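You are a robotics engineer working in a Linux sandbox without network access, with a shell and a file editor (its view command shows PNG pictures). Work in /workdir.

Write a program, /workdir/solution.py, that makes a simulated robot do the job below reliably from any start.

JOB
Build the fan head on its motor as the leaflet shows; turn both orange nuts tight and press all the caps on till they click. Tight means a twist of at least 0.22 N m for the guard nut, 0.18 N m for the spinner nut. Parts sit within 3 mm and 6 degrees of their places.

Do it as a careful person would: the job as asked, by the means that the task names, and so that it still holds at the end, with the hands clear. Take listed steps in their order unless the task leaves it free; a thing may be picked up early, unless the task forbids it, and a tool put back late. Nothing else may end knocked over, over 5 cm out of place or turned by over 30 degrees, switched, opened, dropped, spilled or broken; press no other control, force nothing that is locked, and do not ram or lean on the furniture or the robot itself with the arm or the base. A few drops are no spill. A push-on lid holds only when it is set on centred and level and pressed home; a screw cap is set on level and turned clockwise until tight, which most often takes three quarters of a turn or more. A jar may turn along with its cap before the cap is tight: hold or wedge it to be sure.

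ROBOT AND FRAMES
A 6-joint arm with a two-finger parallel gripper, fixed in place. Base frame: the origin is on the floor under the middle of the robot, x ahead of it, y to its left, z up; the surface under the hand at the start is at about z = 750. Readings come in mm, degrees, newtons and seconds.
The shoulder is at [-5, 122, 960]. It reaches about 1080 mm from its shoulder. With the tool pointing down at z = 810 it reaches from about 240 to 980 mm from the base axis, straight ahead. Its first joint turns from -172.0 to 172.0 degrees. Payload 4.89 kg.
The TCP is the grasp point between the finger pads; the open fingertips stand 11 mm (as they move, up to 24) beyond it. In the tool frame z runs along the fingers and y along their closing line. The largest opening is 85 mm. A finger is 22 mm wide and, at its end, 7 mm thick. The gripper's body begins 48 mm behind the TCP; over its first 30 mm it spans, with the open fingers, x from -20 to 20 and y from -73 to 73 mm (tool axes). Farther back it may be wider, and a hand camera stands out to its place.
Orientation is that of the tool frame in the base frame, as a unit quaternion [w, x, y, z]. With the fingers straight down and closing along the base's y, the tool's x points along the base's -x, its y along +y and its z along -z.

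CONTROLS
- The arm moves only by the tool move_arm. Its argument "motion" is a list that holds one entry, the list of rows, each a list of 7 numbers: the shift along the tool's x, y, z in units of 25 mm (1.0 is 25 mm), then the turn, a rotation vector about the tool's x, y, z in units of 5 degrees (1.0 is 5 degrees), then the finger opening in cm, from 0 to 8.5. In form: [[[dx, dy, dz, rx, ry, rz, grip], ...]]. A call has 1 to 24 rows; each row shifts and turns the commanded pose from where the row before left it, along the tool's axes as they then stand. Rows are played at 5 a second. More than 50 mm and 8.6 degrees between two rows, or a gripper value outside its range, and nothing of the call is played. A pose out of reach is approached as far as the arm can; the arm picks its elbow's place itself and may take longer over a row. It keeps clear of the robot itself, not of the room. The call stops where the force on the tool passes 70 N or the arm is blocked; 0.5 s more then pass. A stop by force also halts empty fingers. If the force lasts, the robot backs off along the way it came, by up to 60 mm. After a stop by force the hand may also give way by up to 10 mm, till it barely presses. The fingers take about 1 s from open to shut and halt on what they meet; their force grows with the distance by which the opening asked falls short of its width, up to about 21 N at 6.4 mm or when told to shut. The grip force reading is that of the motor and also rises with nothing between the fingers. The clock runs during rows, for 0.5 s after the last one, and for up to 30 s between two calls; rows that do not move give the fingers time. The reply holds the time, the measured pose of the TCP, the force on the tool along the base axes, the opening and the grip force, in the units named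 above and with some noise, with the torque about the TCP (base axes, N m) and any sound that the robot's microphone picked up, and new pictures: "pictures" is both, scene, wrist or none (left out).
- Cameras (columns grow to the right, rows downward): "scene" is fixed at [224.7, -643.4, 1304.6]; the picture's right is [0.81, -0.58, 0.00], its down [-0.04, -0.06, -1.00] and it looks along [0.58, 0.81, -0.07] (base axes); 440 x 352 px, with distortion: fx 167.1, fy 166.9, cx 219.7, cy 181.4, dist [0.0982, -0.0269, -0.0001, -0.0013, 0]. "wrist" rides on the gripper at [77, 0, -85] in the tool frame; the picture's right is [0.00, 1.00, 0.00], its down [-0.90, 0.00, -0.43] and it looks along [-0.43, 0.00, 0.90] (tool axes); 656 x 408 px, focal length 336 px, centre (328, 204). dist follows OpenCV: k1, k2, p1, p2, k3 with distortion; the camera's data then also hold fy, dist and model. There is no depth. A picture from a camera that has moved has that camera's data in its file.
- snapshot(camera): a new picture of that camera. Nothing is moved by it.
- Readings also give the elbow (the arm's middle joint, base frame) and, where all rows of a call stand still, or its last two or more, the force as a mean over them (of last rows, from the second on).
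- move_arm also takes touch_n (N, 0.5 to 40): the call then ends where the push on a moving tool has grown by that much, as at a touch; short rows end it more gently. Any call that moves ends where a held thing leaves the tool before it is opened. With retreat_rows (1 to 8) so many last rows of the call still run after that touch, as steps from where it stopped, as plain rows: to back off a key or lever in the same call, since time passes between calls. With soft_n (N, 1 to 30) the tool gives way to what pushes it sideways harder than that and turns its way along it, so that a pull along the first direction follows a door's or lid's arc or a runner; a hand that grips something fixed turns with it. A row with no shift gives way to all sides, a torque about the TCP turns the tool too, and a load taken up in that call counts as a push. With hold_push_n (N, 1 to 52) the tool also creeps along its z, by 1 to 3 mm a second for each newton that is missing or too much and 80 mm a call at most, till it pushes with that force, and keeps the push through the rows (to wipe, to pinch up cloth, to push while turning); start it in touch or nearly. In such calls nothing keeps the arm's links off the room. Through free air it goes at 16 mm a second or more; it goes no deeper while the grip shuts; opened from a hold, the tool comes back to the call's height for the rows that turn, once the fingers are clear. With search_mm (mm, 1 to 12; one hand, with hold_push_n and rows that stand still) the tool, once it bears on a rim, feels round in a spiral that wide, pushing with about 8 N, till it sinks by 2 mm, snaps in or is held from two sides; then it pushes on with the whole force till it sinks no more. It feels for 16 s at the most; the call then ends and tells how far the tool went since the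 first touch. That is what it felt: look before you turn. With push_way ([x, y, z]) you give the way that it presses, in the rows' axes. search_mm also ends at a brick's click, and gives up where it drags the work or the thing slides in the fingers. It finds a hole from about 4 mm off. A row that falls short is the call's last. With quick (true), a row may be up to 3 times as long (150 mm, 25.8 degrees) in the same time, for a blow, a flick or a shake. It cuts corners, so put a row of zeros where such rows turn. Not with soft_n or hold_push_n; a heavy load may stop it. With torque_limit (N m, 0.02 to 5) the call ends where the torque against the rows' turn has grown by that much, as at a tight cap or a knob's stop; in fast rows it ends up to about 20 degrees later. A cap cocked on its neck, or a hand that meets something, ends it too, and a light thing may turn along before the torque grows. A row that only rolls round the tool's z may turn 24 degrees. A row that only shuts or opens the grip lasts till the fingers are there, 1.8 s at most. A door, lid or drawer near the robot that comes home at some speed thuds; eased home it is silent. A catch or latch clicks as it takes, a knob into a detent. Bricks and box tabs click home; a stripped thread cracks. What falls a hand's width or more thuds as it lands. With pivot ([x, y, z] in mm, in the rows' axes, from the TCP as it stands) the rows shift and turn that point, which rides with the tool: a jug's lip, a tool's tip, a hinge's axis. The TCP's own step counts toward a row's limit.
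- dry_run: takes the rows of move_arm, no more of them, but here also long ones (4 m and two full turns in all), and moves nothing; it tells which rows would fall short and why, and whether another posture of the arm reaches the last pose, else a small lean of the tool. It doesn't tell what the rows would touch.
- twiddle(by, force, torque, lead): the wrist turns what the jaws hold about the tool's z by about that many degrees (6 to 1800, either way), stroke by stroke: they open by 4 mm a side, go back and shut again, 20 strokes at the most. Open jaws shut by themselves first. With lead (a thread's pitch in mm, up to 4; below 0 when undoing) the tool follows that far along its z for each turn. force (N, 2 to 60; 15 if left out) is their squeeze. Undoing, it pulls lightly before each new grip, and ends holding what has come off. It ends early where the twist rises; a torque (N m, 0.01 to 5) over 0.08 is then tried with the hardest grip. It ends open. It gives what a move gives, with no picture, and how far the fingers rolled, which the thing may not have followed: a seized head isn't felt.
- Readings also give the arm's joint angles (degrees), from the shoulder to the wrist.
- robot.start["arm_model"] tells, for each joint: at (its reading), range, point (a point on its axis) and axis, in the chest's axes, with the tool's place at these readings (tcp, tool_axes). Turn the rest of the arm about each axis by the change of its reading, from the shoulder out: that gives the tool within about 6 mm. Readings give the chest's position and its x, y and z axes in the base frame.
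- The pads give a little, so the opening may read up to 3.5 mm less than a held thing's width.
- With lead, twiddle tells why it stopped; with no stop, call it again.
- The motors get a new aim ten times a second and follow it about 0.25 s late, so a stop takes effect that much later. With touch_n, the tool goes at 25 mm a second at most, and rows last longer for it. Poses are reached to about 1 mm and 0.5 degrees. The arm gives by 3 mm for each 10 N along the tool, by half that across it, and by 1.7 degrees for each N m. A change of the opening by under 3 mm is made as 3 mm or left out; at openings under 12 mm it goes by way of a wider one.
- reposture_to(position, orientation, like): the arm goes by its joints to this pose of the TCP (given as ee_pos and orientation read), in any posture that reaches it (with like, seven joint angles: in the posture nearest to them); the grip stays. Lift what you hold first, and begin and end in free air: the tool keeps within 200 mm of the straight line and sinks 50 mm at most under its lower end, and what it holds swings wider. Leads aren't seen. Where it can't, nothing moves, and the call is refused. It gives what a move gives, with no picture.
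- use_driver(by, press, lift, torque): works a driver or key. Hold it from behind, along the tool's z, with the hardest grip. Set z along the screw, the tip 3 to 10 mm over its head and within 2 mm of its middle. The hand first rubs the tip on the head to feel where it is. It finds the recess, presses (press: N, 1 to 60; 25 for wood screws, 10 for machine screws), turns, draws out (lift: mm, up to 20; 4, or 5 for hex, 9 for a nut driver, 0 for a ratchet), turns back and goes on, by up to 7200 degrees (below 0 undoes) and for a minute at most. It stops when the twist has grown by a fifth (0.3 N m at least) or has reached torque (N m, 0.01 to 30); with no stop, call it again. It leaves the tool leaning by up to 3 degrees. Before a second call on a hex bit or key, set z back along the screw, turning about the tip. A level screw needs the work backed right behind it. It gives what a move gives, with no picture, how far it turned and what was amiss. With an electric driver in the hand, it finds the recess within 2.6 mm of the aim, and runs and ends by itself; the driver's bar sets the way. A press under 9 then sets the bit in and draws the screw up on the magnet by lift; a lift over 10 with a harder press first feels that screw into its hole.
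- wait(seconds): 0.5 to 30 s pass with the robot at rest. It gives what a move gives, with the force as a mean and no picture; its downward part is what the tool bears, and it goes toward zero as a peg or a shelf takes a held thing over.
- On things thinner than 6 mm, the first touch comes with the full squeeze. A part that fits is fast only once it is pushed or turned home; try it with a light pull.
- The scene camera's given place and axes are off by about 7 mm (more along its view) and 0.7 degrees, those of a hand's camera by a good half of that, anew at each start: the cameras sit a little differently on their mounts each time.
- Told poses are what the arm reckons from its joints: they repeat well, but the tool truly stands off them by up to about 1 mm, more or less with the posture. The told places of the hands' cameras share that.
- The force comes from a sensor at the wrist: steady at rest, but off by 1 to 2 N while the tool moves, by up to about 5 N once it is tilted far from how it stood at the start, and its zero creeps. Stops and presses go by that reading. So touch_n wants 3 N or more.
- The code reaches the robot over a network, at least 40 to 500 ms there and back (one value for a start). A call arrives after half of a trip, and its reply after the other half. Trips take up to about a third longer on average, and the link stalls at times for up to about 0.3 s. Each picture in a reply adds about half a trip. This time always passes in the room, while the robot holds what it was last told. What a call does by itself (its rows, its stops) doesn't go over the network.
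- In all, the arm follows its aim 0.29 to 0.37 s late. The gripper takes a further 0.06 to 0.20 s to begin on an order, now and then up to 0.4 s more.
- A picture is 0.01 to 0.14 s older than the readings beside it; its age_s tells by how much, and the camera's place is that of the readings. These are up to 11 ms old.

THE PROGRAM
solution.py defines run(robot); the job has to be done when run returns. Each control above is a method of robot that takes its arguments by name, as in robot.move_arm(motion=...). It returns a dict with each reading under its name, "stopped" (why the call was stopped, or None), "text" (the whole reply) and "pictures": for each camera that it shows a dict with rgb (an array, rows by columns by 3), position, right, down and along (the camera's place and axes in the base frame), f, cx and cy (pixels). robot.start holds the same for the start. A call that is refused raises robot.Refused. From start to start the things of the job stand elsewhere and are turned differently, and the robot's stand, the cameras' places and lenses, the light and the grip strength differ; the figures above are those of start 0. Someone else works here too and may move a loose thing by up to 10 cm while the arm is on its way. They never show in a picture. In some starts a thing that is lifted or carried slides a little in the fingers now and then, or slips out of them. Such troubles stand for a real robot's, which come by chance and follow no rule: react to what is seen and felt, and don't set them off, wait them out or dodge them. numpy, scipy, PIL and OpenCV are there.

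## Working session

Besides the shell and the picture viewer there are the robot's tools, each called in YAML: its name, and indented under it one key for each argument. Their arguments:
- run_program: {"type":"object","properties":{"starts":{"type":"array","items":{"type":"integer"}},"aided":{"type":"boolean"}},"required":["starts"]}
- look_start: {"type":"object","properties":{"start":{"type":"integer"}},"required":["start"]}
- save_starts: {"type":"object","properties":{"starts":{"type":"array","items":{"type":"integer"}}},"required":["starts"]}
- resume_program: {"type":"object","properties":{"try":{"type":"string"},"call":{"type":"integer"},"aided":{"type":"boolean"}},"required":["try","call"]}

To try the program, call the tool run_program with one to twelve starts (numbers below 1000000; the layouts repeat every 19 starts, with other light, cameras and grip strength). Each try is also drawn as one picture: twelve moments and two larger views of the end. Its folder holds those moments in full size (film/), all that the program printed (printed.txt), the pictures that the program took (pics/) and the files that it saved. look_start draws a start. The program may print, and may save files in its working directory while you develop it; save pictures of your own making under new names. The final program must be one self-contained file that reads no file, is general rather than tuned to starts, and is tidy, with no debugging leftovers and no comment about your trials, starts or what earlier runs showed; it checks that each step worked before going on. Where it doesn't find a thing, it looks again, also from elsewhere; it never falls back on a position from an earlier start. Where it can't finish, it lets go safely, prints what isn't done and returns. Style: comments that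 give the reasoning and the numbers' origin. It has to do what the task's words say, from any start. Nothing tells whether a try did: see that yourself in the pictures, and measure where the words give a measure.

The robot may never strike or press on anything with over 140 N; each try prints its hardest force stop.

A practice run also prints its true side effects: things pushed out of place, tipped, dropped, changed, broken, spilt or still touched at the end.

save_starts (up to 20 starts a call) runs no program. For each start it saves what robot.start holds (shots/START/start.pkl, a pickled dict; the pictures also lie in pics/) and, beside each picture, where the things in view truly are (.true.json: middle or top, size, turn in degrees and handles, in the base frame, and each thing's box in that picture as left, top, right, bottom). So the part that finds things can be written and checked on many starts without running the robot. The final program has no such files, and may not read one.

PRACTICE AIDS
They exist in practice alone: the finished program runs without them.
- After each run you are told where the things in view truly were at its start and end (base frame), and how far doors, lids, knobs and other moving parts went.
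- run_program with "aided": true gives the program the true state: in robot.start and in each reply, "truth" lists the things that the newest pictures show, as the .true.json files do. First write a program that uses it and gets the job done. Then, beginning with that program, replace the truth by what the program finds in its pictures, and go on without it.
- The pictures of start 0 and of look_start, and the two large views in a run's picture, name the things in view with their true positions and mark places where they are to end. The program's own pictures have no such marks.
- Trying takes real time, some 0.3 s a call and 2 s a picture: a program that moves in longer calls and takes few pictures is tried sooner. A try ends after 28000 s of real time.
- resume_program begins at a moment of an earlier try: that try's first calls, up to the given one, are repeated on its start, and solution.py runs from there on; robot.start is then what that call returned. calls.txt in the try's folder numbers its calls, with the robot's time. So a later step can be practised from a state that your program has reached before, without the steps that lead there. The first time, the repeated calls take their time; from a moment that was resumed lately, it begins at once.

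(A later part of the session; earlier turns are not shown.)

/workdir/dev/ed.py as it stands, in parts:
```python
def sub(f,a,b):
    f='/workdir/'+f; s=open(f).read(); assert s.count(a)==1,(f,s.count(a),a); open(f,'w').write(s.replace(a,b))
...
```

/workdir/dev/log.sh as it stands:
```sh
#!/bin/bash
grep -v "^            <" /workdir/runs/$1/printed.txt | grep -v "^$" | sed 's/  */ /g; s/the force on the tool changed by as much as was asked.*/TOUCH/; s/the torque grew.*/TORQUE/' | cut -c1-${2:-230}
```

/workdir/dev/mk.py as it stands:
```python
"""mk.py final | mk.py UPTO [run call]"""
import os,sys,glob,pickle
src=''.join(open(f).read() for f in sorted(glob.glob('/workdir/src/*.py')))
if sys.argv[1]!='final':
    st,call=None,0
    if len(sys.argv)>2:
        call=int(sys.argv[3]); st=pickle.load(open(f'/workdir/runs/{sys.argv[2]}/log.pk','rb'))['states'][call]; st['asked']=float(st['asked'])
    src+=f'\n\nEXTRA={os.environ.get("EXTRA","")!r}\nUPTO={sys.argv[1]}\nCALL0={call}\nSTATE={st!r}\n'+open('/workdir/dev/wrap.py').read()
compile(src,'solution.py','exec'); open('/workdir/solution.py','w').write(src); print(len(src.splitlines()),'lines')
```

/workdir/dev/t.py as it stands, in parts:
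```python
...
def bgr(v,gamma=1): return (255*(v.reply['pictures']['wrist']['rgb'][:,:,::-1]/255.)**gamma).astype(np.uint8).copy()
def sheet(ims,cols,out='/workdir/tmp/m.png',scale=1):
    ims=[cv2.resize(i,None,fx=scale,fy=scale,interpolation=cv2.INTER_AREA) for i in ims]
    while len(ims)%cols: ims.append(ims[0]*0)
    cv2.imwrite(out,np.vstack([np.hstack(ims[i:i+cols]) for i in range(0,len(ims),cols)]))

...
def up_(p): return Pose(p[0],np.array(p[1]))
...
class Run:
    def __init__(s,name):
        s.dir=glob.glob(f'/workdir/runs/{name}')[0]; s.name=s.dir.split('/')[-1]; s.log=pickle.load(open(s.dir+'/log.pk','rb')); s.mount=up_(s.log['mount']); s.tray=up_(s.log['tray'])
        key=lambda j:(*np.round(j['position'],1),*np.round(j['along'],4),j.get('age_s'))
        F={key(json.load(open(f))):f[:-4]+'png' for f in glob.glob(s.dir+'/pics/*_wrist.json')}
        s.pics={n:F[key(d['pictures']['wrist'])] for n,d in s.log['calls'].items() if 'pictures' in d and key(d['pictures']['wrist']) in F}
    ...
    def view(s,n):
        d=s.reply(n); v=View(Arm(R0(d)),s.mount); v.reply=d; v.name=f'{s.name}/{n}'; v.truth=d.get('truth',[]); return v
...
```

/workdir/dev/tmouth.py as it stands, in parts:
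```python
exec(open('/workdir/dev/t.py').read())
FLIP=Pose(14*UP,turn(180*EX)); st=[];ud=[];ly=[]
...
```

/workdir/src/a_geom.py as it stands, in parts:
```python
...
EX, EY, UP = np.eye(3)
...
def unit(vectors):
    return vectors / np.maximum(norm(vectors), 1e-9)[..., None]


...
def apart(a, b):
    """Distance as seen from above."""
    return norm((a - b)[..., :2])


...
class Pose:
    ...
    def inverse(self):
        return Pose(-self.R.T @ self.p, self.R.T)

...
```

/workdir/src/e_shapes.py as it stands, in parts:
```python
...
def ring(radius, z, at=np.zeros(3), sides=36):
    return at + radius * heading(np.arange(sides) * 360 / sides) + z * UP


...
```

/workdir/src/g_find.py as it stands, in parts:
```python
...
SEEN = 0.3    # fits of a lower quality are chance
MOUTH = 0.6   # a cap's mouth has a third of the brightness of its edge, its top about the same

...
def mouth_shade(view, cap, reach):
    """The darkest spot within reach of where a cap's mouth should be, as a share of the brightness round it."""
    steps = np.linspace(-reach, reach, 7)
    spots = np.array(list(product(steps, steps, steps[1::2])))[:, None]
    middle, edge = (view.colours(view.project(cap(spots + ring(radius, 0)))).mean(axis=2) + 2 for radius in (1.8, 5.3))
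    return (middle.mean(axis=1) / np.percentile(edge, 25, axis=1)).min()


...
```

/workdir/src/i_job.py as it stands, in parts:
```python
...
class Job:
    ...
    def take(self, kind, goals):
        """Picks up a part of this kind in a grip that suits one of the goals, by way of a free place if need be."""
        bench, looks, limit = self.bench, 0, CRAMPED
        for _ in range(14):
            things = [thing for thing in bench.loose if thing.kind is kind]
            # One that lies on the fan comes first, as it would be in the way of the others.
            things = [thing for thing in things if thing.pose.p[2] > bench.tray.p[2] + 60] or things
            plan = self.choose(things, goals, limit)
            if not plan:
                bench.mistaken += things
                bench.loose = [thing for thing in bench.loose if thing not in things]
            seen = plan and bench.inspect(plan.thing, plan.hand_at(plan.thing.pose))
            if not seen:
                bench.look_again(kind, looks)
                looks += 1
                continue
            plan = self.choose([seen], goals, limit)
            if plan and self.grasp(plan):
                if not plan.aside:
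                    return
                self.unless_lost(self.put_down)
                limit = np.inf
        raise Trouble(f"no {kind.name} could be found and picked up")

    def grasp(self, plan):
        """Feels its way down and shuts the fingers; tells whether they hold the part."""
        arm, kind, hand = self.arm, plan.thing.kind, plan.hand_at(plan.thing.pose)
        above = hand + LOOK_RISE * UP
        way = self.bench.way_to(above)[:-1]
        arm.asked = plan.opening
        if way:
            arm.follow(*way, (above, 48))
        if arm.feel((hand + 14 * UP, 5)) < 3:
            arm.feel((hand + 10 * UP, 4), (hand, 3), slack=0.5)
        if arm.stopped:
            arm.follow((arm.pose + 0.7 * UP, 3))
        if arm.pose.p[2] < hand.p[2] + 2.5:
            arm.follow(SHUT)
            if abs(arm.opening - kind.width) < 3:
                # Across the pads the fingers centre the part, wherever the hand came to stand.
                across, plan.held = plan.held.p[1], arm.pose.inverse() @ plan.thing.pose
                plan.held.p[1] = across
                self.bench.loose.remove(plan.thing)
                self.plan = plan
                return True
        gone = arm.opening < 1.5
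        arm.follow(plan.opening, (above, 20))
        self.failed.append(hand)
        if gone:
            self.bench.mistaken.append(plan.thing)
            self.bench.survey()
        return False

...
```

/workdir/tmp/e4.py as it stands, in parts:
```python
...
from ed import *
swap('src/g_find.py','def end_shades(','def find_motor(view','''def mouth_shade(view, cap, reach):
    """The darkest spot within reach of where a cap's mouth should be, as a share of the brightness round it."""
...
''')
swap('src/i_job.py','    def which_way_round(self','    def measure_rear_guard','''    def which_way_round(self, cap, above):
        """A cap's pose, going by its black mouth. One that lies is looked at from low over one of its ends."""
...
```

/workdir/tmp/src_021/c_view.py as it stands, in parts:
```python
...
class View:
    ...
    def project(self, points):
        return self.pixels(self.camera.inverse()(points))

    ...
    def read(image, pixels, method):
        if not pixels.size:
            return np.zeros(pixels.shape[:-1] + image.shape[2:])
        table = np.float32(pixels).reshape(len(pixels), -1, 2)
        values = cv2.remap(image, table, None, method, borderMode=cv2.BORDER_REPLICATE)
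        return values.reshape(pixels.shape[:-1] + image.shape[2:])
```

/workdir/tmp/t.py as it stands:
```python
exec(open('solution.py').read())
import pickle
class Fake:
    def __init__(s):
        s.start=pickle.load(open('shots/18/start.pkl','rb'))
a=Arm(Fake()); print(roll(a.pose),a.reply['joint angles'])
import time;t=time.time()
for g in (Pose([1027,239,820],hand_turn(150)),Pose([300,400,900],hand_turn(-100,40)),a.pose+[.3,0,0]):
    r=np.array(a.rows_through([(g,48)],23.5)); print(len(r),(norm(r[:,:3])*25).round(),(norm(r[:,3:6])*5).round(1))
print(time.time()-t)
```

resume_program:
  try: "021_start105"
  call: 386
  aided: true

```text
start 105: the program crashed; ended at 1156 s after 0 calls; force stops 0; side effects: none; picture: runs/025_start105/film.png
truly, at the start (base frame, mm): rear guard middle [444.0, 751.0, 784.0], turned -15.0 degrees; drive collar middle [499.0, 583.0, 769.0], turned -45.0 degrees; vane hub middle [827.0, 474.0, 766.0], turned -45.0 degrees; fan vane middle [454.0, 518.0, 775.0], turned 45.0 degrees; fan vane middle [504.0, 468.0, 775.0], turned 45.0 degrees; fan vane middle [553.0, 419.0, 775.0], turned 45.0 degrees; fan vane middle [603.0, 369.0, 775.0], turned 45.0 degrees; fan vane middle [652.0, 320.0, 775.0], turned 45.0 degrees; clamp disc middle [771.0, 417.0, 769.0], turned -45.0 degrees; front guard middle [885.0, 310.0, 786.0], turned -15.0 degrees; guard nut middle [548.0, 633.0, 765.0], turned -45.0 degrees; spinner nut middle [692.0, 414.0, 769.0], turned -142.0 degrees; rim cap middle [701.0, 270.0, 765.0], turned -45.0 degrees; rim cap middle [393.0, 549.0, 765.0], turned -156.0 degrees; rim cap middle [687.0, 230.0, 765.0], turned 88.0 degrees; rim cap middle [765.0, 206.0, 765.0], turned -45.0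 degrees
truly, at the end (base frame, mm): rear guard middle [668.0, 534.0, 874.0], turned -45.0 degrees; fan vane middle [709.0, 503.0, 887.0], turned -37.0 degrees; fan vane middle [652.0, 486.0, 887.0], turned -109.0 degrees; front guard middle [669.0, 535.0, 916.0], turned 15.0 degrees; rim cap middle [293.0, 660.0, 765.0], turned 155.0 degrees; hub cap middle [810.0, 159.0, 769.0], turned -45.0 degrees; fan head tray middle [636.0, 502.0, 764.0], turned -45.0 degrees; motor housing middle [668.0, 534.0, 833.0], turned -45.0 degrees
Traceback (most recent call last):
  File "solution.py", line 1765, in run
    try: _run(robot)
         ~~~~^^^^^^^
  File "solution.py", line 1653, in run
    job = Job(robot)
  File "solution.py", line 1756, in init
    _init(s,robot); JOB[0]=s
    ~~~~~^^^^^^^^^
  File "solution.py", line 1351, in __init__
    self.bench = Bench(self.arm)
                 ~~~~~^^^^^^^^^^
  File "solution.py", line 1110, in __init__
    self.mount = told_mount(arm)
                 ~~~~~~~~~~^^^^^
  File "solution.py", line 291, in told_mount
    picture = arm.reply["pictures"]["wrist"]
              ~~~~~~~~~~~~~~~~~~~~~^^^^^^^^^
KeyError: 'wrist'

Traceback (most recent call last):
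  File "solution.py", line 1768, in run
    b=JOB[0].bench; LOG['mount']=pp(b.mount); LOG['tray']=pp(b.tray); pickle.dump(LOG,open('log.pk','wb'))
      ^^^^^^^^^^^^
AttributeError: 'NoneType' object has no attribute 'bench'
```

```bash
cd /workdir && cat > dev/tz.py <<'EOF'
exec(open('/workdir/dev/t.py').read())
ims=[]
for pat in sys.argv[1:]:
  for d in sorted(glob.glob('/workdir/runs/'+pat)):
    r=Run(d.split('/')[-1])
    for e in [e for e in r.log['ev'] if e[1]=='mouth' and e[3]>2]:
        n,p=e[0],up_(e[2]); v=r.view(n); c=v.project(p(7*UP)).round().astype(int); s=4; h=28
        im=cv2.resize(bgr(v,.6)[c[1]-h:c[1]+h,c[0]-h:c[0]+h],None,fx=s,fy=s,interpolation=cv2.INTER_CUBIC)
        for q in v.project(p(ring(2,0,sides=10))): cv2.circle(im,tuple(int(x) for x in (q-c+h+.5)*s),1,(0,0,255),-1)
        cv2.putText(im,f'{r.name[9:]}/{n} {mouth_shade(v,p,3):.2f} f{-unit(v.camera.p-p.p)@p.axis:.2f}',(3,15),0,.5,(0,255,255)); ims.append(im)
sheet(ims,5)
EOF
python dev/tz.py '024_*' '025_*'
```

```text
Traceback (most recent call last):
  File "/workdir/dev/tz.py", line 5, in <module>
    r=Run(d.split('/')[-1])
  File "<string>", line 40, in __init__
FileNotFoundError: [Errno 2] No such file or directory: '/workdir/runs/025_start105/log.pk'
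```

View /workdir/tmp/m.png

```text
The path /workdir/tmp/m.png does not exist. Please provide a valid path.
```

```bash
cd /workdir; ls -ld --time-style=full-iso runs/02[2-5]_* | cut -c30-; python dev/tz.py '024_*'; dev/log.sh 024_start103 250 | grep -v "TOUCH\|choose\|follow_hub\|tool went" | cut -c1-215 | head -75
```

```text
 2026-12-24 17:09:45.677149681 +0000 runs/022_start117
 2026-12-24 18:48:49.024882772 +0000 runs/023_start103
 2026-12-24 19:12:11.976819767 +0000 runs/024_start103
 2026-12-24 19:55:56.960701882 +0000 runs/025_start105
 401 1381 INSTALL rim cap 19 cpu 1
 403 1390 inspect <rim cap [ 250.8 -224. -8. ] yaw 0.0 tilt 0.0 q 0.73> => None 
 407 1401 survey 0 => None 
 409 1412 inspect <rim cap [-132.6 103.6 0. ] yaw 0.0 tilt 0.0 q 0.43> => None 
 413 1423 survey 1 => None 
 415 1432 inspect <rim cap [-470.2 -101.7 -1. ] yaw 0.0 tilt 90.0 q 0.53> => None 
 419 1444 survey 2 => None 
 422 1458 mouth 3 0.99 facing 0.73
 423 1462 mouth 3 0.94 facing 0.55
 425 1469 mouth 3 0.82 facing 0.73
 426 1473 mouth 3 0.63 facing 0.54
 427 1477 mouth 3 0.78 facing 0.73
 427 1477 inspect <rim cap [-407.9 -202.7 7. ] yaw 135.0 tilt 90.0 q 0.52> => <rim cap [-406.5 -203.8 7. ] yaw 135.0 tilt 90.0 q 0.41> 
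 433 1494 grasp plan cost 13.0 held [-0.9 0. 27.5] w 25.6 ([-428.5 -203.9 23.5] yaw 135 lean 55) -> ([ -60.3 -111.3 156. ] yaw 30 lean 35) => False w 26.0
 437 1510 mouth 3 0.68 facing 0.73
 438 1514 mouth 3 0.57 facing 0.55
 439 1518 mouth 3 0.63 facing 0.73
 439 1518 inspect <rim cap [-406.5 -203.8 7. ] yaw 135.0 tilt 90.0 q 0.41> => <rim cap [-417.5 -191.2 7. ] yaw -135.0 tilt 90.0 q 0.46> 
 445 1531 grasp plan cost 9.7 held [-9. 0. 19.] w 25.6 ([-417.6 -200.2 26. ] yaw 44 lean 0) -> ([-371.9 -170.7 25.7] yaw -25 lean 0) => False w 26.0
 448 1543 mouth 3 0.71 facing 0.73
 449 1547 mouth 3 0.93 facing 0.55
 451 1554 mouth 3 0.71 facing 0.73
 452 1558 mouth 3 0.61 facing 0.55
 453 1562 mouth 3 0.75 facing 0.73
 453 1562 inspect <rim cap [-417.5 -191.2 7. ] yaw -135.0 tilt 90.0 q 0.46> => <rim cap [-409.8 -198.1 7. ] yaw 135.0 tilt 90.0 q 0.48> 
 459 1576 grasp plan cost 9.7 held [-9. -0. 19.] w 25.6 ([-418.8 -198.2 26. ] yaw -44 lean 0) -> ([-386.9 -170.7 25.7] yaw -26 lean 0) => False w 25.7
 462 1589 mouth 3 0.95 facing 0.73
 463 1594 mouth 3 0.90 facing 0.55
 465 1600 mouth 3 0.82 facing 0.73
 466 1605 mouth 3 0.55 facing 0.55
 467 1609 mouth 3 0.82 facing 0.73
 467 1609 inspect <rim cap [-409.8 -198.1 7. ] yaw 135.0 tilt 90.0 q 0.48> => <rim cap [-407.7 -198.1 7. ] yaw 135.0 tilt 90.0 q 0.41> 
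 474 1624 grasp plan cost 10.9 held [ 9. 0. 19.] w 25.6 ([-416.7 -197.8 26. ] yaw 133 lean 0) -> ([-386.9 -170.7 25.7] yaw 154 lean 0) => False w 25.1
 478 1640 mouth 3 0.65 facing 0.73
 479 1644 mouth 3 0.45 facing 0.54
 480 1648 mouth 3 0.66 facing 0.73
 480 1648 inspect <rim cap [-407.7 -198.1 7. ] yaw 135.0 tilt 90.0 q 0.41> => <rim cap [-417.4 -190.8 7. ] yaw -135.0 tilt 90.0 q 0.45> 
 486 1661 grasp plan cost 116.0 held [-9. -0. 19.] w 25.6 ([-417.4 -199.8 26. ] yaw 44 lean 0) -> ([-371.9 -170.7 25.7] yaw -25 lean 0) => False w 25.1
 489 1673 mouth 3 0.66 facing 0.73
 490 1677 mouth 3 0.57 facing 0.54
 491 1681 mouth 3 0.65 facing 0.73
 491 1681 inspect <rim cap [-417.4 -190.8 7. ] yaw -135.0 tilt 90.0 q 0.45> => <rim cap [-417.3 -191.1 7. ] yaw -135.0 tilt 90.0 q 0.43> 
 496 1696 grasp plan cost 119.6 held [-7.9 -0. 18.2] w 25.6 ([-417.3 -194. 26.6] yaw 45 lean 15) -> ([-366.1 -168.6 26.3] yaw -25 lean 15) => False w 26.0
 499 1707 mouth 3 0.71 facing 0.73
 500 1711 mouth 3 0.53 facing 0.54
 501 1716 mouth 3 0.66 facing 0.73
 501 1716 inspect <rim cap [-417.3 -191.1 7. ] yaw -135.0 tilt 90.0 q 0.43> => <rim cap [-415.2 -191.6 7. ] yaw -135.0 tilt 90.0 q 0.40> 
 507 1729 grasp plan cost 124.3 held [-9. 0. 19.] w 25.6 ([-415.1 -200.6 26. ] yaw 45 lean 0) -> ([-371.9 -170.7 25.7] yaw -26 lean 0) => False w 25.7
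 510 1739 mouth 3 0.74 facing 0.73
 511 1744 mouth 3 0.54 facing 0.54
 512 1748 mouth 3 0.72 facing 0.73
 512 1748 inspect <rim cap [-415.2 -191.6 7. ] yaw -135.0 tilt 90.0 q 0.40> => <rim cap [-414.8 -190.6 7. ] yaw -135.0 tilt 90.0 q 0.44> 
 518 1760 grasp plan cost 128.7 held [-9.5 -0. 22.8] w 25.6 ([-414.9 -205.7 26.6] yaw 45 lean 15) -> ([-377.6 -172.7 26.3] yaw -26 lean 15) => False w 25.7
 521 1772 mouth 3 0.73 facing 0.73
 522 1776 mouth 3 0.67 facing 0.54
 523 1780 mouth 3 0.74 facing 0.73
 523 1780 inspect <rim cap [-414.8 -190.6 7. ] yaw -135.0 tilt 90.0 q 0.44> => <rim cap [-414.6 -191.9 7. ] yaw -135.0 tilt 90.0 q 0.46> 
 529 1793 grasp plan cost 133.4 held [-9. 0. 19.] w 25.6 ([-414.7 -200.9 26. ] yaw 44 lean 0) -> ([-371.9 -170.7 25.7] yaw -26 lean 0) => False w 25.7
 532 1805 mouth 3 0.54 facing 0.73
 533 1809 mouth 3 0.77 facing 0.54
 535 1816 mouth 3 0.68 facing 0.73
 536 1820 mouth 3 0.47 facing 0.55
 537 1824 mouth 3 0.71 facing 0.73
 537 1824 inspect <rim cap [-414.6 -191.9 7. ] yaw -135.0 tilt 90.0 q 0.46> => <rim cap [-407.3 -199.1 7. ] yaw 135.0 tilt 90.0 q 0.44> 
 544 1840 grasp plan cost 128.7 held [-1.8 0. 29.2] w 20.6 ([-433. -199.6 20.9] yaw 136 lean 65) -> ([ -63. -107.4 159.7] yaw 15 lean 25) => False w 20.5
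 548 1857 mouth 3 0.65 facing 0.73
 549 1861 mouth 3 0.57 facing 0.54
 550 1865 mouth 3 0.71 facing 0.73
 550 1865 inspect <rim cap [-407.3 -199.1 7. ] yaw 135.0 tilt 90.0 q 0.44> => <rim cap [-415.1 -191.5 7. ] yaw -135.0 tilt 90.0 q 0.47> 
 556 1877 grasp plan cost 137.6 held [-9.5 -0. 22.8] w 25.6 ([-415.1 -206.6 26.6] yaw 45 lean 15) -> ([-377.6 -172.7 26.3] yaw -26 lean 15) => False w 26.0
 556 1877 !! take no rim cap could be found and picked up
Stopped: no rim cap could be found and picked up. Not done: rim cap, hub cap.
 built 18 clicks 0 cpu 22 ['529:grasp failed', '532:mouth 3 0.54', '533:mouth 3 0.77', '535:mouth 3 0.68', '536:mouth 3 0.47', '537:mouth 3 0.71', '544:grasp failed', '548:mouth 3 0.65', '549:mouth 3 0.57', '550:mou
```

View /workdir/tmp/m.png

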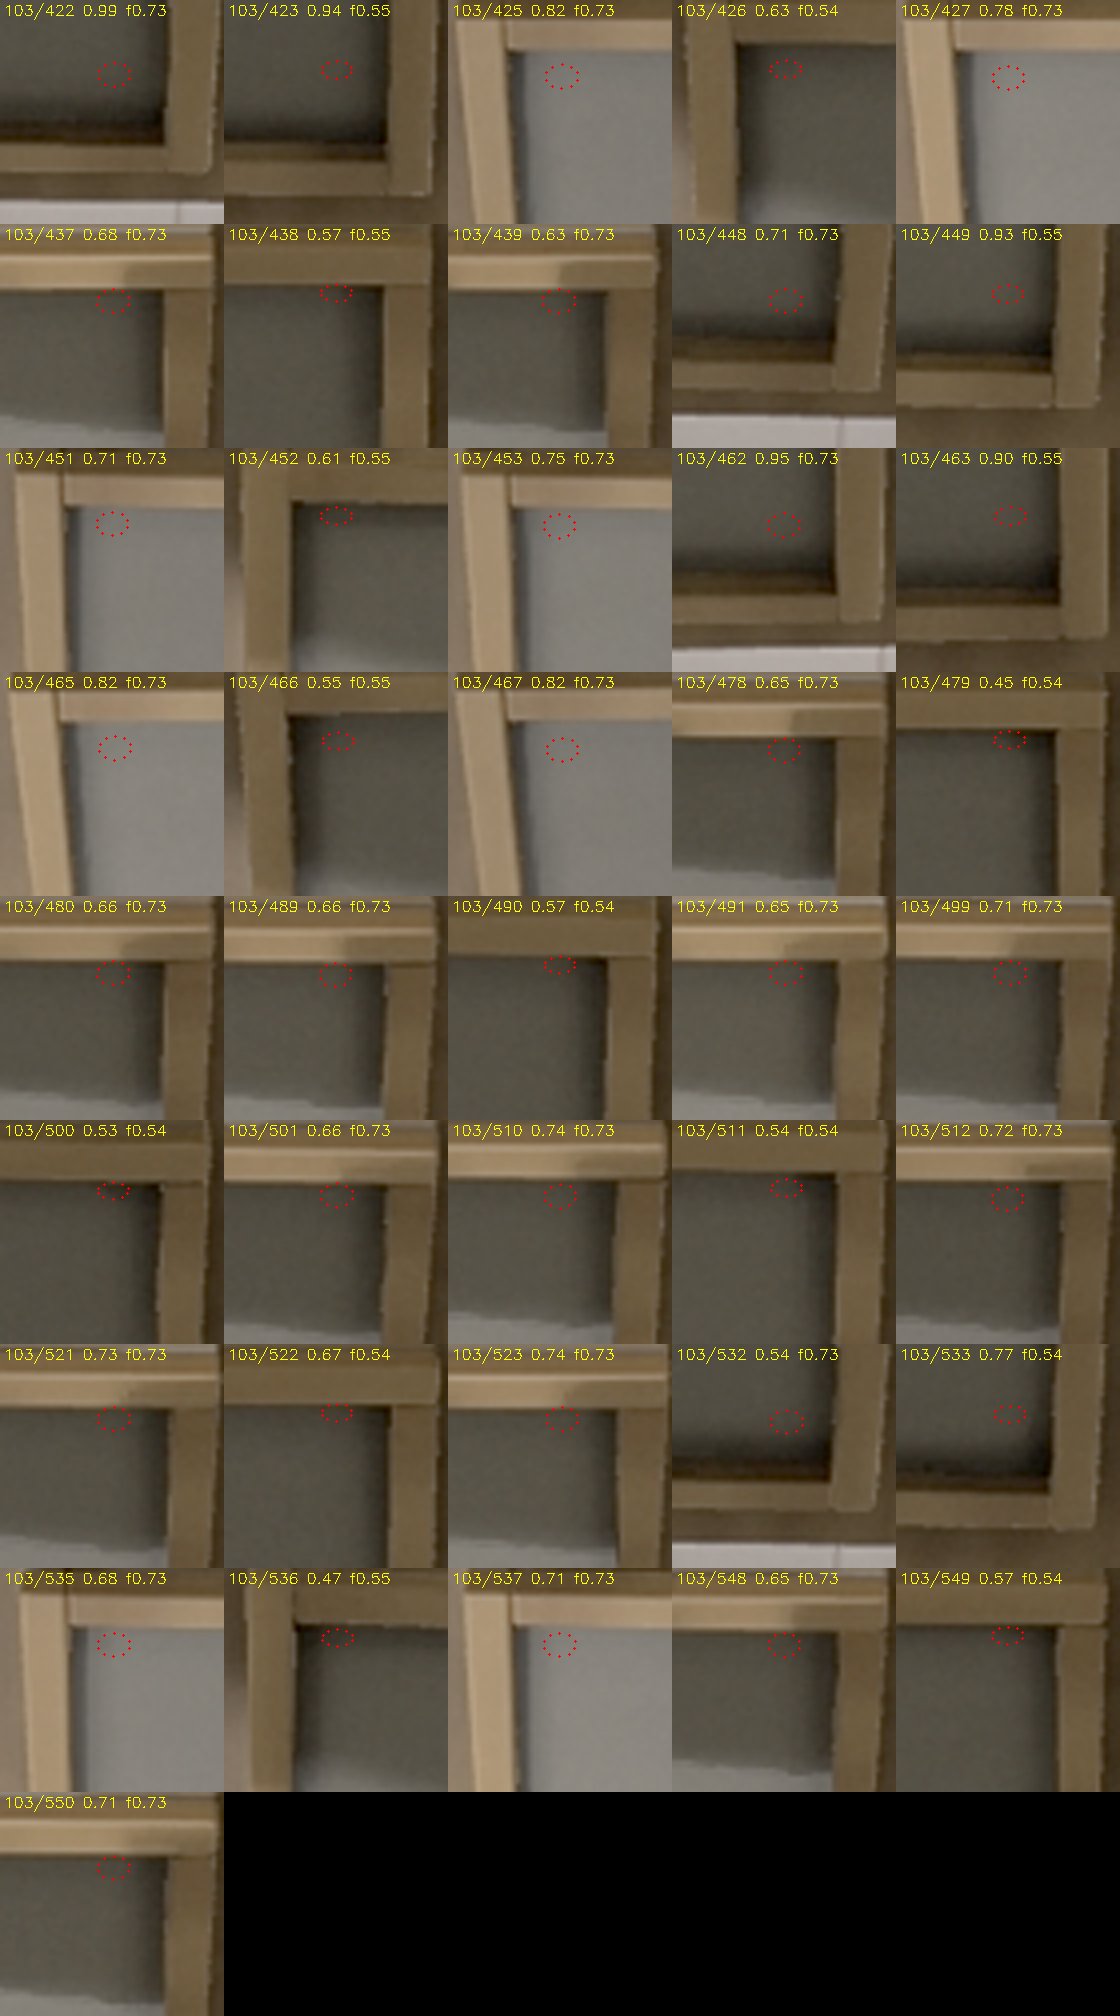

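```bash
cd /workdir && cat > tmp/e5.py <<'EOF'
import sys; sys.path.insert(0,'dev')
from ed import *
sub('src/g_find.py',"MOUTH = 0.6   # a cap's mouth has a third of the brightness of its edge, its top about the same","MOUTH = 0.55  # a cap's mouth has under half the brightness of its edge, its top two thirds or more")
sub('src/i_job.py','''        if gone:
''','''        # Nothing between the fingers, or three vain grips in one place: the part may well be elsewhere.
        if gone or sum(apart(other.p, hand.p) < 30 for other in self.failed) % 3 == 0:
''')
sub('src/i_job.py','''        for _ in range(14):
            things =''','''        for _ in range(18):
            things =''')
EOF
python tmp/e5.py; cat > tmp/q.py <<'EOF'
exec(open('/workdir/dev/t.py').read())
r=Run('024_start103'); S={}
for n,d in r.log['calls'].items():
    for x in d.get('truth') or []:
        if x['name']=='rim cap': S.setdefault(tuple((r.tray.inverse()(x['centre'])/4).round()*4),[]).append(n)
for k,v in S.items(): print(np.array(k),len(v),v[:3])
EOF
python tmp/q.py; uptime; python dev/show.py 3 .7 024_start103 404 405 406 407 410 411 412 413 416
```

```text
[ 56.  96. 140.] 6 [401, 404, 408]
[ 20. -32. 192.] 1 [401]
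[ 56. -96. 140.] 9 [401, 402, 404]
[ 36. -44. 176.] 6 [402, 405, 406]
[112.   0. 140.] 7 [402, 404, 406]
[-108.   -0.  140.] 7 [405, 407, 408]
[-56.  96. 140.] 6 [407, 408, 411]
 19:57:43 up 10:55,  0 users,  load average: 0.00, 0.00, 0.00
```

View /workdir/tmp/m.png

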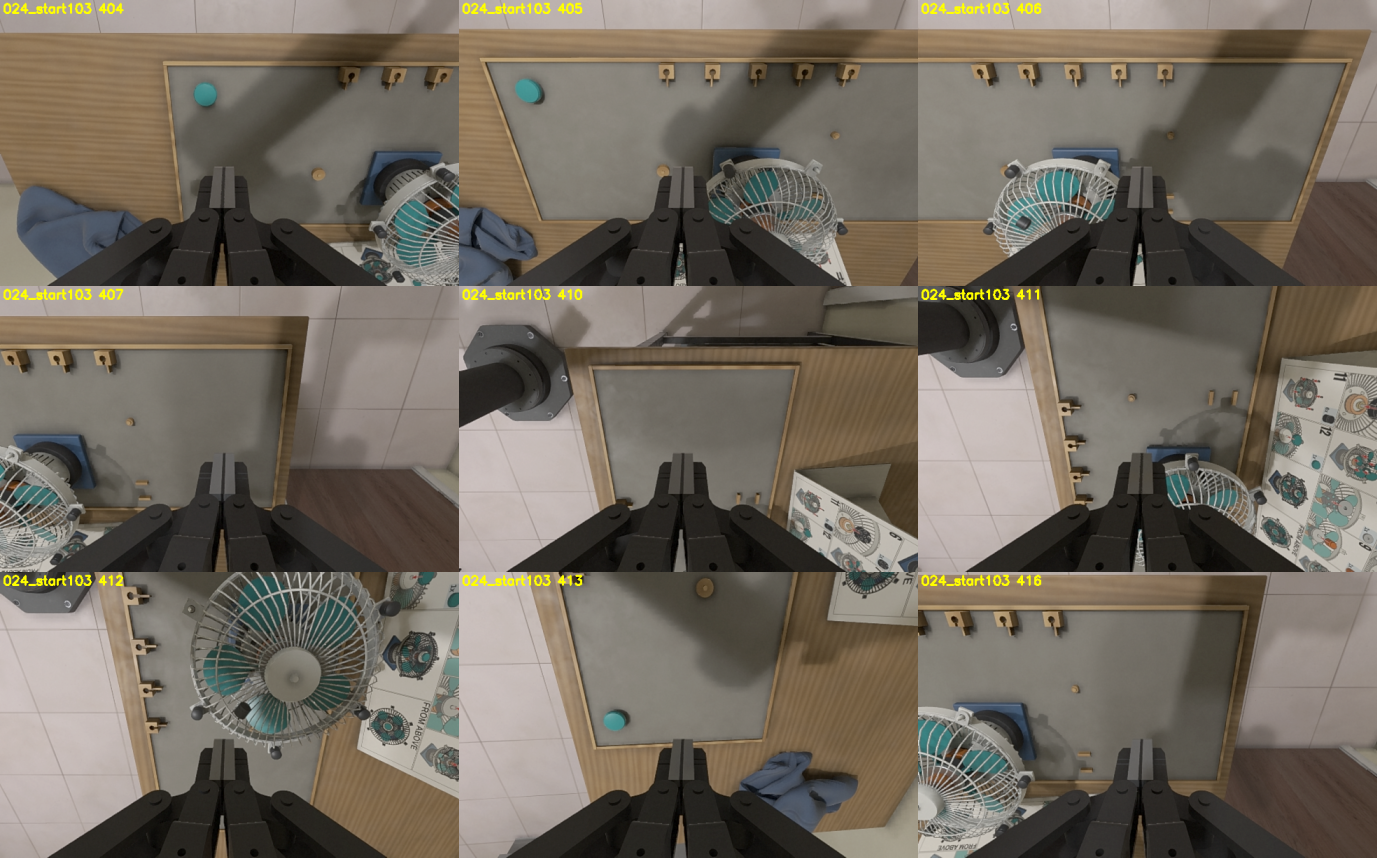

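```bash
cd /workdir && awk 'length>120' src/*.py | head; python dev/mk.py final && wc -l solution.py && python -c "import ast;ast.parse(open('solution.py').read())" && sed -n 1,420p solution.py
```

```text
1664 lines
1664 solution.py
"""Builds the fan head on its motor, in the order of the leaflet.

Units are mm, degrees, newtons and seconds; places are in the base frame unless said otherwise.
"""
from dataclasses import dataclass
from functools import lru_cache
from itertools import product

import cv2
import numpy as np
from scipy.spatial.transform import Rotation

# ------------------------------------------------------------------------------------ geometry

EX, EY, UP = np.eye(3)
FLAT = np.array([1.0, 1.0, 0.0])
FINGERS_DOWN = np.diag([-1.0, 1.0, -1.0])


def turn(vector):
    """The matrix of a rotation vector."""
    return Rotation.from_rotvec(np.array(vector, float), degrees=True).as_matrix()


def turn_of(matrix):
    """The rotation vector of a matrix."""
    return Rotation.from_matrix(matrix).as_rotvec(degrees=True)


def norm(vectors):
    return np.linalg.norm(vectors, axis=-1)


def unit(vectors):
    return vectors / np.maximum(norm(vectors), 1e-9)[..., None]


def heading(angles):
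    """Level unit vectors at these angles from the x axis."""
    a = np.radians(angles)
    return np.stack([np.cos(a), np.sin(a), 0 * a], -1)


def azimuth(vector):
    return np.degrees(np.arctan2(vector[1], vector[0]))


def wrap(angle, period=360.0):
    return (angle + period / 2) % period - period / 2


def apart(a, b):
    """Distance as seen from above."""
    return norm((a - b)[..., :2])


def slope(axis):
    """Angle of a unit vector from straight up."""
    return np.degrees(np.arccos(np.clip(axis[2], -1, 1)))


def lean_to(axis):
    """The shortest rotation vector that takes 'up' to this unit vector."""
    return unit(np.cross(UP, axis) + 1e-7 * EX) * slope(axis)


def hand_turn(yaw, pitch=0.0):
    """Fingers down with the camera looking toward yaw; a pitch swings the fingertips that way too."""
    return turn(yaw * UP) @ FINGERS_DOWN @ turn(-pitch * EY)


class Pose:
    """A place p and an orientation R."""

    def __init__(self, p=(0, 0, 0), R=None):
        self.p = np.array(p, float)
        self.R = np.eye(3) if R is None else R

    def __call__(self, points):
        return np.asarray(points, float) @ self.R.T + self.p

    def __matmul__(self, other):
        return Pose(self(other.p), self.R @ other.R)

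    def __add__(self, shift):
        return Pose(self.p + shift, self.R)

    def inverse(self):
        return Pose(-self.R.T @ self.p, self.R.T)

    def nudged(self, step):
        """Shifted by step[:3] and turned by step[3:], in its own axes."""
        return self @ Pose(step[:3], turn(step[3:]))

    def turned(self, angle):
        """Turned about its own z axis."""
        return Pose(self.p, self.R @ turn(angle * UP))

    def at_height(self, z):
        return Pose([self.p[0], self.p[1], z], self.R)

    @property
    def axis(self):
        return self.R[:, 2]

    @property
    def yaw(self):
        return azimuth(self.R[:, 0])


# ------------------------------------------------------------------------------------- the arm

# Link lengths, from arm_model with the joints set square.
SHOULDER = np.array([60.0, 0.0, 960.0])
UPPER_ARM, FOREARM, SIDE_OFFSET, WRIST_LINK, WRIST_TO_TCP = 425.0, 392.0, 134.0, 100.0, 242.0
STRETCH = 813.0   # shoulder to wrist with the elbow still bent by 11 degrees
AT_EASE = 550.0   # the same with the elbow about square
ROLL = 165.0      # the last joint ends at 175
WIDE, SHUT = 85.0, 0.0
HALF_FINGER = 11.0


def wrist(pose):
    """The wrist's two joint centres and the first joint's angle for a pose of the tool."""
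    outer = pose.p - WRIST_TO_TCP * pose.axis
    swing = azimuth(outer - SHOULDER) - np.degrees(np.arcsin(min(1.0, SIDE_OFFSET / apart(outer, SHOULDER))))
    inner = outer - WRIST_LINK * unit(np.cross(pose.axis, heading(swing + 90)))
    return outer, inner, swing


def stretch(pose):
    return norm(wrist(pose)[1] - SHOULDER)


def roll(pose):
    """The last joint's angle. It grows as the tool turns clockwise, seen from above."""
    outer, inner, _ = wrist(pose)
    back = unit(inner - outer)
    return np.degrees(np.arctan2(pose.R[:, 0] @ np.cross(pose.axis, back), pose.R[:, 0] @ back))


def reachable(pose):
    """Whether the arm gets there with some bend to spare for small corrections."""
    return 200 < stretch(pose) <= STRETCH - 6 and abs(roll(pose)) <= ROLL


def within_reach(pose):
    """The same place, with the fingers leaning outward as far as it takes to get there."""
    outward = turn(-0.5 * heading(azimuth(pose.p - SHOULDER) + 90))
    for _ in range(90):
        if stretch(pose) <= STRETCH:
            break
        pose = Pose(pose.p, outward @ pose.R)
    return pose


def moved_to(pose, place):
    """The tool at another place, turned no more than the last joint's range demands."""
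    rolled = roll(pose) + wrap(roll(Pose(place, pose.R)) - roll(pose))
    return Pose(place, turn((rolled - np.clip(rolled, -ROLL, ROLL)) * UP) @ pose.R)


def fingertip(opening):
    """How far the tips stand beyond the TCP: the arc of a 57 mm link, fitted to touches at five openings."""
    return np.sqrt(57.15 ** 2 - (opening / 2 - 5.6) ** 2) - 33.6


def lowest_corner(hand, opening):
    """The height of the lowest corner of the pads."""
    return hand([[x, 0, fingertip(opening)] for x in (-HALF_FINGER, HALF_FINGER)])[:, 2].min()


def lean_and_yaw(pose):
    """An orientation as a lean and a yaw, the yaw counted within the last joint's range."""
    lean = lean_to(-pose.axis)
    yaw = azimuth((turn(-lean) @ pose.R @ FINGERS_DOWN)[:, 0])
    middle = wrist(pose)[2] - roll(pose)
    return lean, middle + wrap(yaw - middle)


def between(a, b, step, swing):
    """Poses from a to b, at most step (mm) and swing (degrees) apart, easing in and out."""
    (lean_a, yaw_a), (lean_b, yaw_b) = lean_and_yaw(a), lean_and_yaw(b)
    mixed = min(swing, 7.0)   # the limit is 8.6 degrees; the rest is kept for within_reach
    rows = max(norm(b.p - a.p) / step, norm(lean_b - lean_a) / mixed, 1e-3)
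    # Rows that only roll may turn 24 degrees, so what does not fit in on the way is rolled halfway.
    free = np.sqrt(max((max(rows, 3) * mixed) ** 2 - norm(lean_b - lean_a) ** 2, 0))
    along = yaw_b - yaw_a if swing <= mixed else np.clip(yaw_b - yaw_a, -free, free)
    rolled = yaw_b - yaw_a - along
    rows = max(rows, np.hypot(along, norm(lean_b - lean_a)) / mixed)
    ramp = [0.35] if step > 16 and norm(b.p - a.p) > 16 else []
    shares = ramp + [1.0] * int(np.ceil(rows - 2 * sum(ramp))) + ramp
    shares = np.cumsum(shares) / np.sum(shares)
    half, rolls = (len(shares) + 1) // 2, int(np.ceil(abs(rolled) / swing))
    stations = [(s, 0.0) for s in shares[:half]]
    stations += [(shares[half - 1], rolled * (i + 1) / rolls) for i in range(rolls)]
    stations += [(s, rolled) for s in shares[half:]]
    return [within_reach(Pose(a.p + s * (b.p - a.p),
                              turn(lean_a + s * (lean_b - lean_a)) @ hand_turn(yaw_a + s * along + extra)))
            for s, extra in stations]


class Trouble(Exception):
    """A step did not go as planned."""


class Arm:
    """Moves the tool to poses in the base frame and keeps the newest readings."""

    def __init__(self, robot):
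        self.robot = robot
        self.asked = WIDE
        self.clicks = 0
        self.note(robot.start)

    def note(self, reply):
        w, x, y, z = reply["orientation"]
        self.reply = reply
        self.pose = Pose(reply["ee_pos"], Rotation.from_quat([x, y, z, w]).as_matrix())
        self.opening = reply["opening"]
        self.stopped = reply["stopped"] or ("sent out of reach" if "out of reach" in reply["text"] else "")
        self.clicks += any(sound in str(reply.get("heard")) for sound in ("snap", "click"))

    def row(self, shift=(0, 0, 0), rotation=(0, 0, 0)):
        return [float(x) / 25 for x in shift] + [float(x) / 5 for x in rotation] + [float(self.asked) / 10]

    def play(self, rows, **options):
        """Plays rows, 24 to a call, until one is stopped."""
        for first in range(0, len(rows), 24):
            last = first + 24 >= len(rows)
            given = {k: v for k, v in options.items() if last or k != "pictures"}
            self.note(self.robot.move_arm(motion=[rows[first:first + 24]], **given))
            if self.stopped:
                break

    def rows_between(self, now, goal, step, swing):
        rows = []
        for pose in between(now, goal, step, swing):
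            change = now.inverse() @ pose
            rotation = turn_of(change.R)
            if norm(change.p) < 1e-6 and norm(rotation[:2]) < 1e-3:
                rows.append(self.row(rotation=rotation[2] * UP))
            else:
                n = max(1, int(np.ceil(norm(rotation) / 8.5)))
                rows += [self.row(turn(-rotation * i / n) @ change.p / n, rotation / n) for i in range(n)]
            now = pose
        return rows

    def follow(self, *legs, swing=23.5, rest=0, **options):
        """Goes through legs, each a finger opening or a pose with its mm per row, then rests for so many rows."""
        rows, now = [], self.pose
        for leg in legs:
            if np.isscalar(leg):
                self.asked = min(leg, WIDE)
                rows.append(self.row())
            else:
                goal = within_reach(leg[0])
                rows += self.rows_between(now, goal, leg[1], swing)
                now = goal
        self.play(rows + [self.row()] * rest, **options)
        if "left the tool" in self.stopped or self.stopped and "touch_n" not in options:
            raise Trouble("the arm was " + self.stopped)

    def feel(self, *legs, slack=0.0):
        """Goes down until the tool touches something; gives how far it stays above the last pose.

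        The force reading is rough in motion, so a touch counts only if it comes again at the same height.
        """
        short = np.inf
        for _ in range(4):
            self.follow(*legs, touch_n=3)
            legs, before, short = legs[-1:], short, self.pose.p[2] - legs[-1][0].p[2]
            if not self.stopped or short < slack or short > before - 0.7:
                break
        return short


# ------------------------------------------------------------------------------------ pictures

def finger_pieces(opening):
    """The fingers as convex pieces in the tool frame: pad, knuckle and links of each."""
    y, z = opening / 2, fingertip(opening)
    pad = [(y, z), (y + 7, z), (y + 15, z - 18), (y + 15, z - 40), (y, z - 40)]
    outer_link = [(y + 1, z - 39), (y + 31, z - 45), (70, -80), (6, -80)]
    inner_link = [(y + 1, z - 42), (y + 13, z - 42), (19, -80), (6, -80)]
    return [np.array([(x, side * b, c) for b, c in section for x in (-half, half)])
            for section, half in ((pad, 9.0), (outer_link, 12.0), (inner_link, 18.0)) for side in (-1, 1)]


def told_mount(arm):
    picture = arm.reply["pictures"]["wrist"]
    axes = np.array([picture["right"], picture["down"], picture["along"]]).T
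    return arm.pose.inverse() @ Pose(picture["position"], turn(turn_of(axes)))


class View:
    """One picture of the wrist camera. mount is the camera's pose in the tool frame."""

    def __init__(self, arm, mount):
        picture = arm.reply["pictures"]["wrist"]
        self.hand, self.camera = arm.pose, arm.pose @ mount
        self.focal = picture["f"]
        self.centre = np.array([picture["cx"], picture["cy"]]) - 0.5
        self.rgb = cv2.GaussianBlur(np.asarray(picture["rgb"], np.float32), (0, 0), 0.7)
        self.free = np.zeros(self.rgb.shape[:2], np.uint8)
        self.free[3:-3, 3:-3] = 1
        for piece in finger_pieces(arm.opening):
            self.hide(arm.pose(piece))

    def hide(self, points):
        """Takes the part of the picture that a convex body covers out of use."""
        if self.camera.inverse()(points)[:, 2].max() > 0:
            hull = cv2.convexHull(self.project(points).round().astype(np.int32))
            cv2.fillConvexPoly(self.free, hull, 0)
            cv2.polylines(self.free, [hull], True, 0, 4)

    def pixels(self, points):
        """Where points given in the camera's frame appear."""
        return points[..., :2] / np.maximum(points[..., 2:], 5.0) * self.focal + self.centre

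    def project(self, points):
        return self.pixels(self.camera.inverse()(points))

    def colours(self, pixels):
        return self.read(self.rgb, pixels, cv2.INTER_LINEAR)

    def shows(self, pixels):
        return self.read(self.free, pixels, cv2.INTER_NEAREST) > 0

    @staticmethod
    def read(image, pixels, method):
        if not pixels.size:
            return np.zeros(pixels.shape[:-1] + image.shape[2:])
        table = np.float32(pixels).reshape(len(pixels), -1, 2)
        values = cv2.remap(image, table, None, method, borderMode=cv2.BORDER_REPLICATE)
        return values.reshape(pixels.shape[:-1] + image.shape[2:])


# ------------------------------------------------------------------- matching outlines to edges

# Weights on log colour: whatever the light's strength or cast, a part reads about 1 above the tray.
TEAL, ORANGE, GOLD, BLUE = np.array([[-2, 1.2, 0.8], [2.5, -2.5, 0], [0, 1.4, -1.4], [-2.5, 0, 2.5]], np.float32)
# In the hand's shadow a black cap is hardly darker than its ground, but it is greyer.
LIGHT, DARK, GREY, ANY = np.array([[0.3, 1.2, 2.1], [-2.8, -1, 0.8], [-6, -0.3, 5.5], [0, 0, 0]], np.float32)
SAMPLES = np.random.default_rng(0).uniform(-1, 1, (1500, 12))
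SAMPLES *= np.linspace(0, 1, len(SAMPLES))[:, None] ** 0.3


def stands_out(inside, outside, tints):
    """How far two colours differ the way the tint says; ANY takes a difference in brightness either way."""
    ratio = np.log((inside + 10) / (outside + 10))
    return np.where(tints.any(axis=-1), np.einsum("...c,...c", ratio, tints), np.abs(ratio @ LIGHT))


def cross(a, b):
    return a[..., 0] * b[..., 1] - a[..., 1] * b[..., 0]


class Outline:
    """The silhouette of convex pieces taken together or, for a hole, the view through all its rings."""

    def __init__(self, tint, *pieces, hole=False, behind=(), spacing=4.0):
        self.tint, self.pieces, self.hole, self.behind, self.spacing = tint, pieces, hole, behind, spacing

    def trace(self, view, seen):
        """Points on the outline and its normals in the picture; seen is the pose in the camera's frame."""
        hulls = []
        for piece in (*self.pieces, *self.behind):
            pixels = view.pixels(seen(piece))
            order = cv2.convexHull(np.float32(pixels), returnPoints=False)[:, 0]
            order = np.append(order, order[0])
            hulls.append((piece[order], pixels[order], np.diff(pixels[order], axis=0)))
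        points, normals = [], []
        for corners, pixels, sides in hulls[:len(self.pieces)]:
            run = np.append(0, np.cumsum(norm(sides))) + 1e-6 * np.arange(len(pixels))
            count = int(np.clip(run[-1] / self.spacing, 8, 120))
            side, share = np.divmod(np.interp((np.arange(count) + 0.5) / count * run[-1], run, range(len(run))), 1)
            side = side.astype(int)
            on = corners[side] + share[:, None] * (corners[side + 1] - corners[side])
            at = view.pixels(seen(on))
            keep = np.ones(count, bool)
            for _, other, other_sides in hulls:
                if other is not pixels:
                    depth = cross(unit(other_sides), at[:, None] - other[:-1]).min(axis=1)
                    keep &= depth > 0 if self.hole else depth < -0.5
            points.append(on[keep])
            normals.append(unit(sides[side[keep]][:, ::-1]) * ((-1, 1) if self.hole else (1, -1)))
        points = np.vstack(points)
        return points, np.vstack(normals), np.tile(self.tint, (len(points), 1))


def trace(shape, view, seen):
    """Points, normals and tints of a shape, which is a list of outlines."""
    return [np.vstack(column) for column in zip(*(outline.trace(view, seen) for outline in shape))]


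class Edges:
    """How much each place across a shape's outline looks like its edge, from 0 to 1."""

    def __init__(self, shape, view, seen, reach):
        points, normals, tints = trace(shape, view, seen)
        pixels = view.pixels(seen(points))
        shown = view.shows(pixels)
        self.view, self.points, self.normals, self.pixels = view, points[shown], normals[shown], pixels[shown]
        self.steps = np.arange(-round(2 * reach), round(2 * reach) + 1) / 2
        self.contrast = self.strength = np.zeros((0, len(self.steps)))
        if len(self.points):
            wide = np.arange(-3, len(self.steps) + 3) / 2 + self.steps[0]
            across = self.pixels[:, None] + wide[:, None] * self.normals[:, None]
            colours = view.colours(across)
            right_way = np.clip(4 * stands_out(colours[:, :-6], colours[:, 6:], tints[shown, None]), 0, 1)
            self.contrast = norm(colours[:, 5:-1] - colours[:, 1:-5])
            relative = self.contrast / (norm(colours[:, 5:-1] + colours[:, 1:-5]) / 2 + 30)
            self.strength = relative / (relative + 0.08) * (0.3 + 0.7 * right_way * view.shows(across[:, 3:-3]))

    def offsets(self, seen):
        """How far the outline moves along its normals if the shape is at this pose instead."""
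        return ((self.view.pixels(seen(self.points)) - self.pixels) * self.normals).sum(axis=1)

    def score(self, offsets):
```

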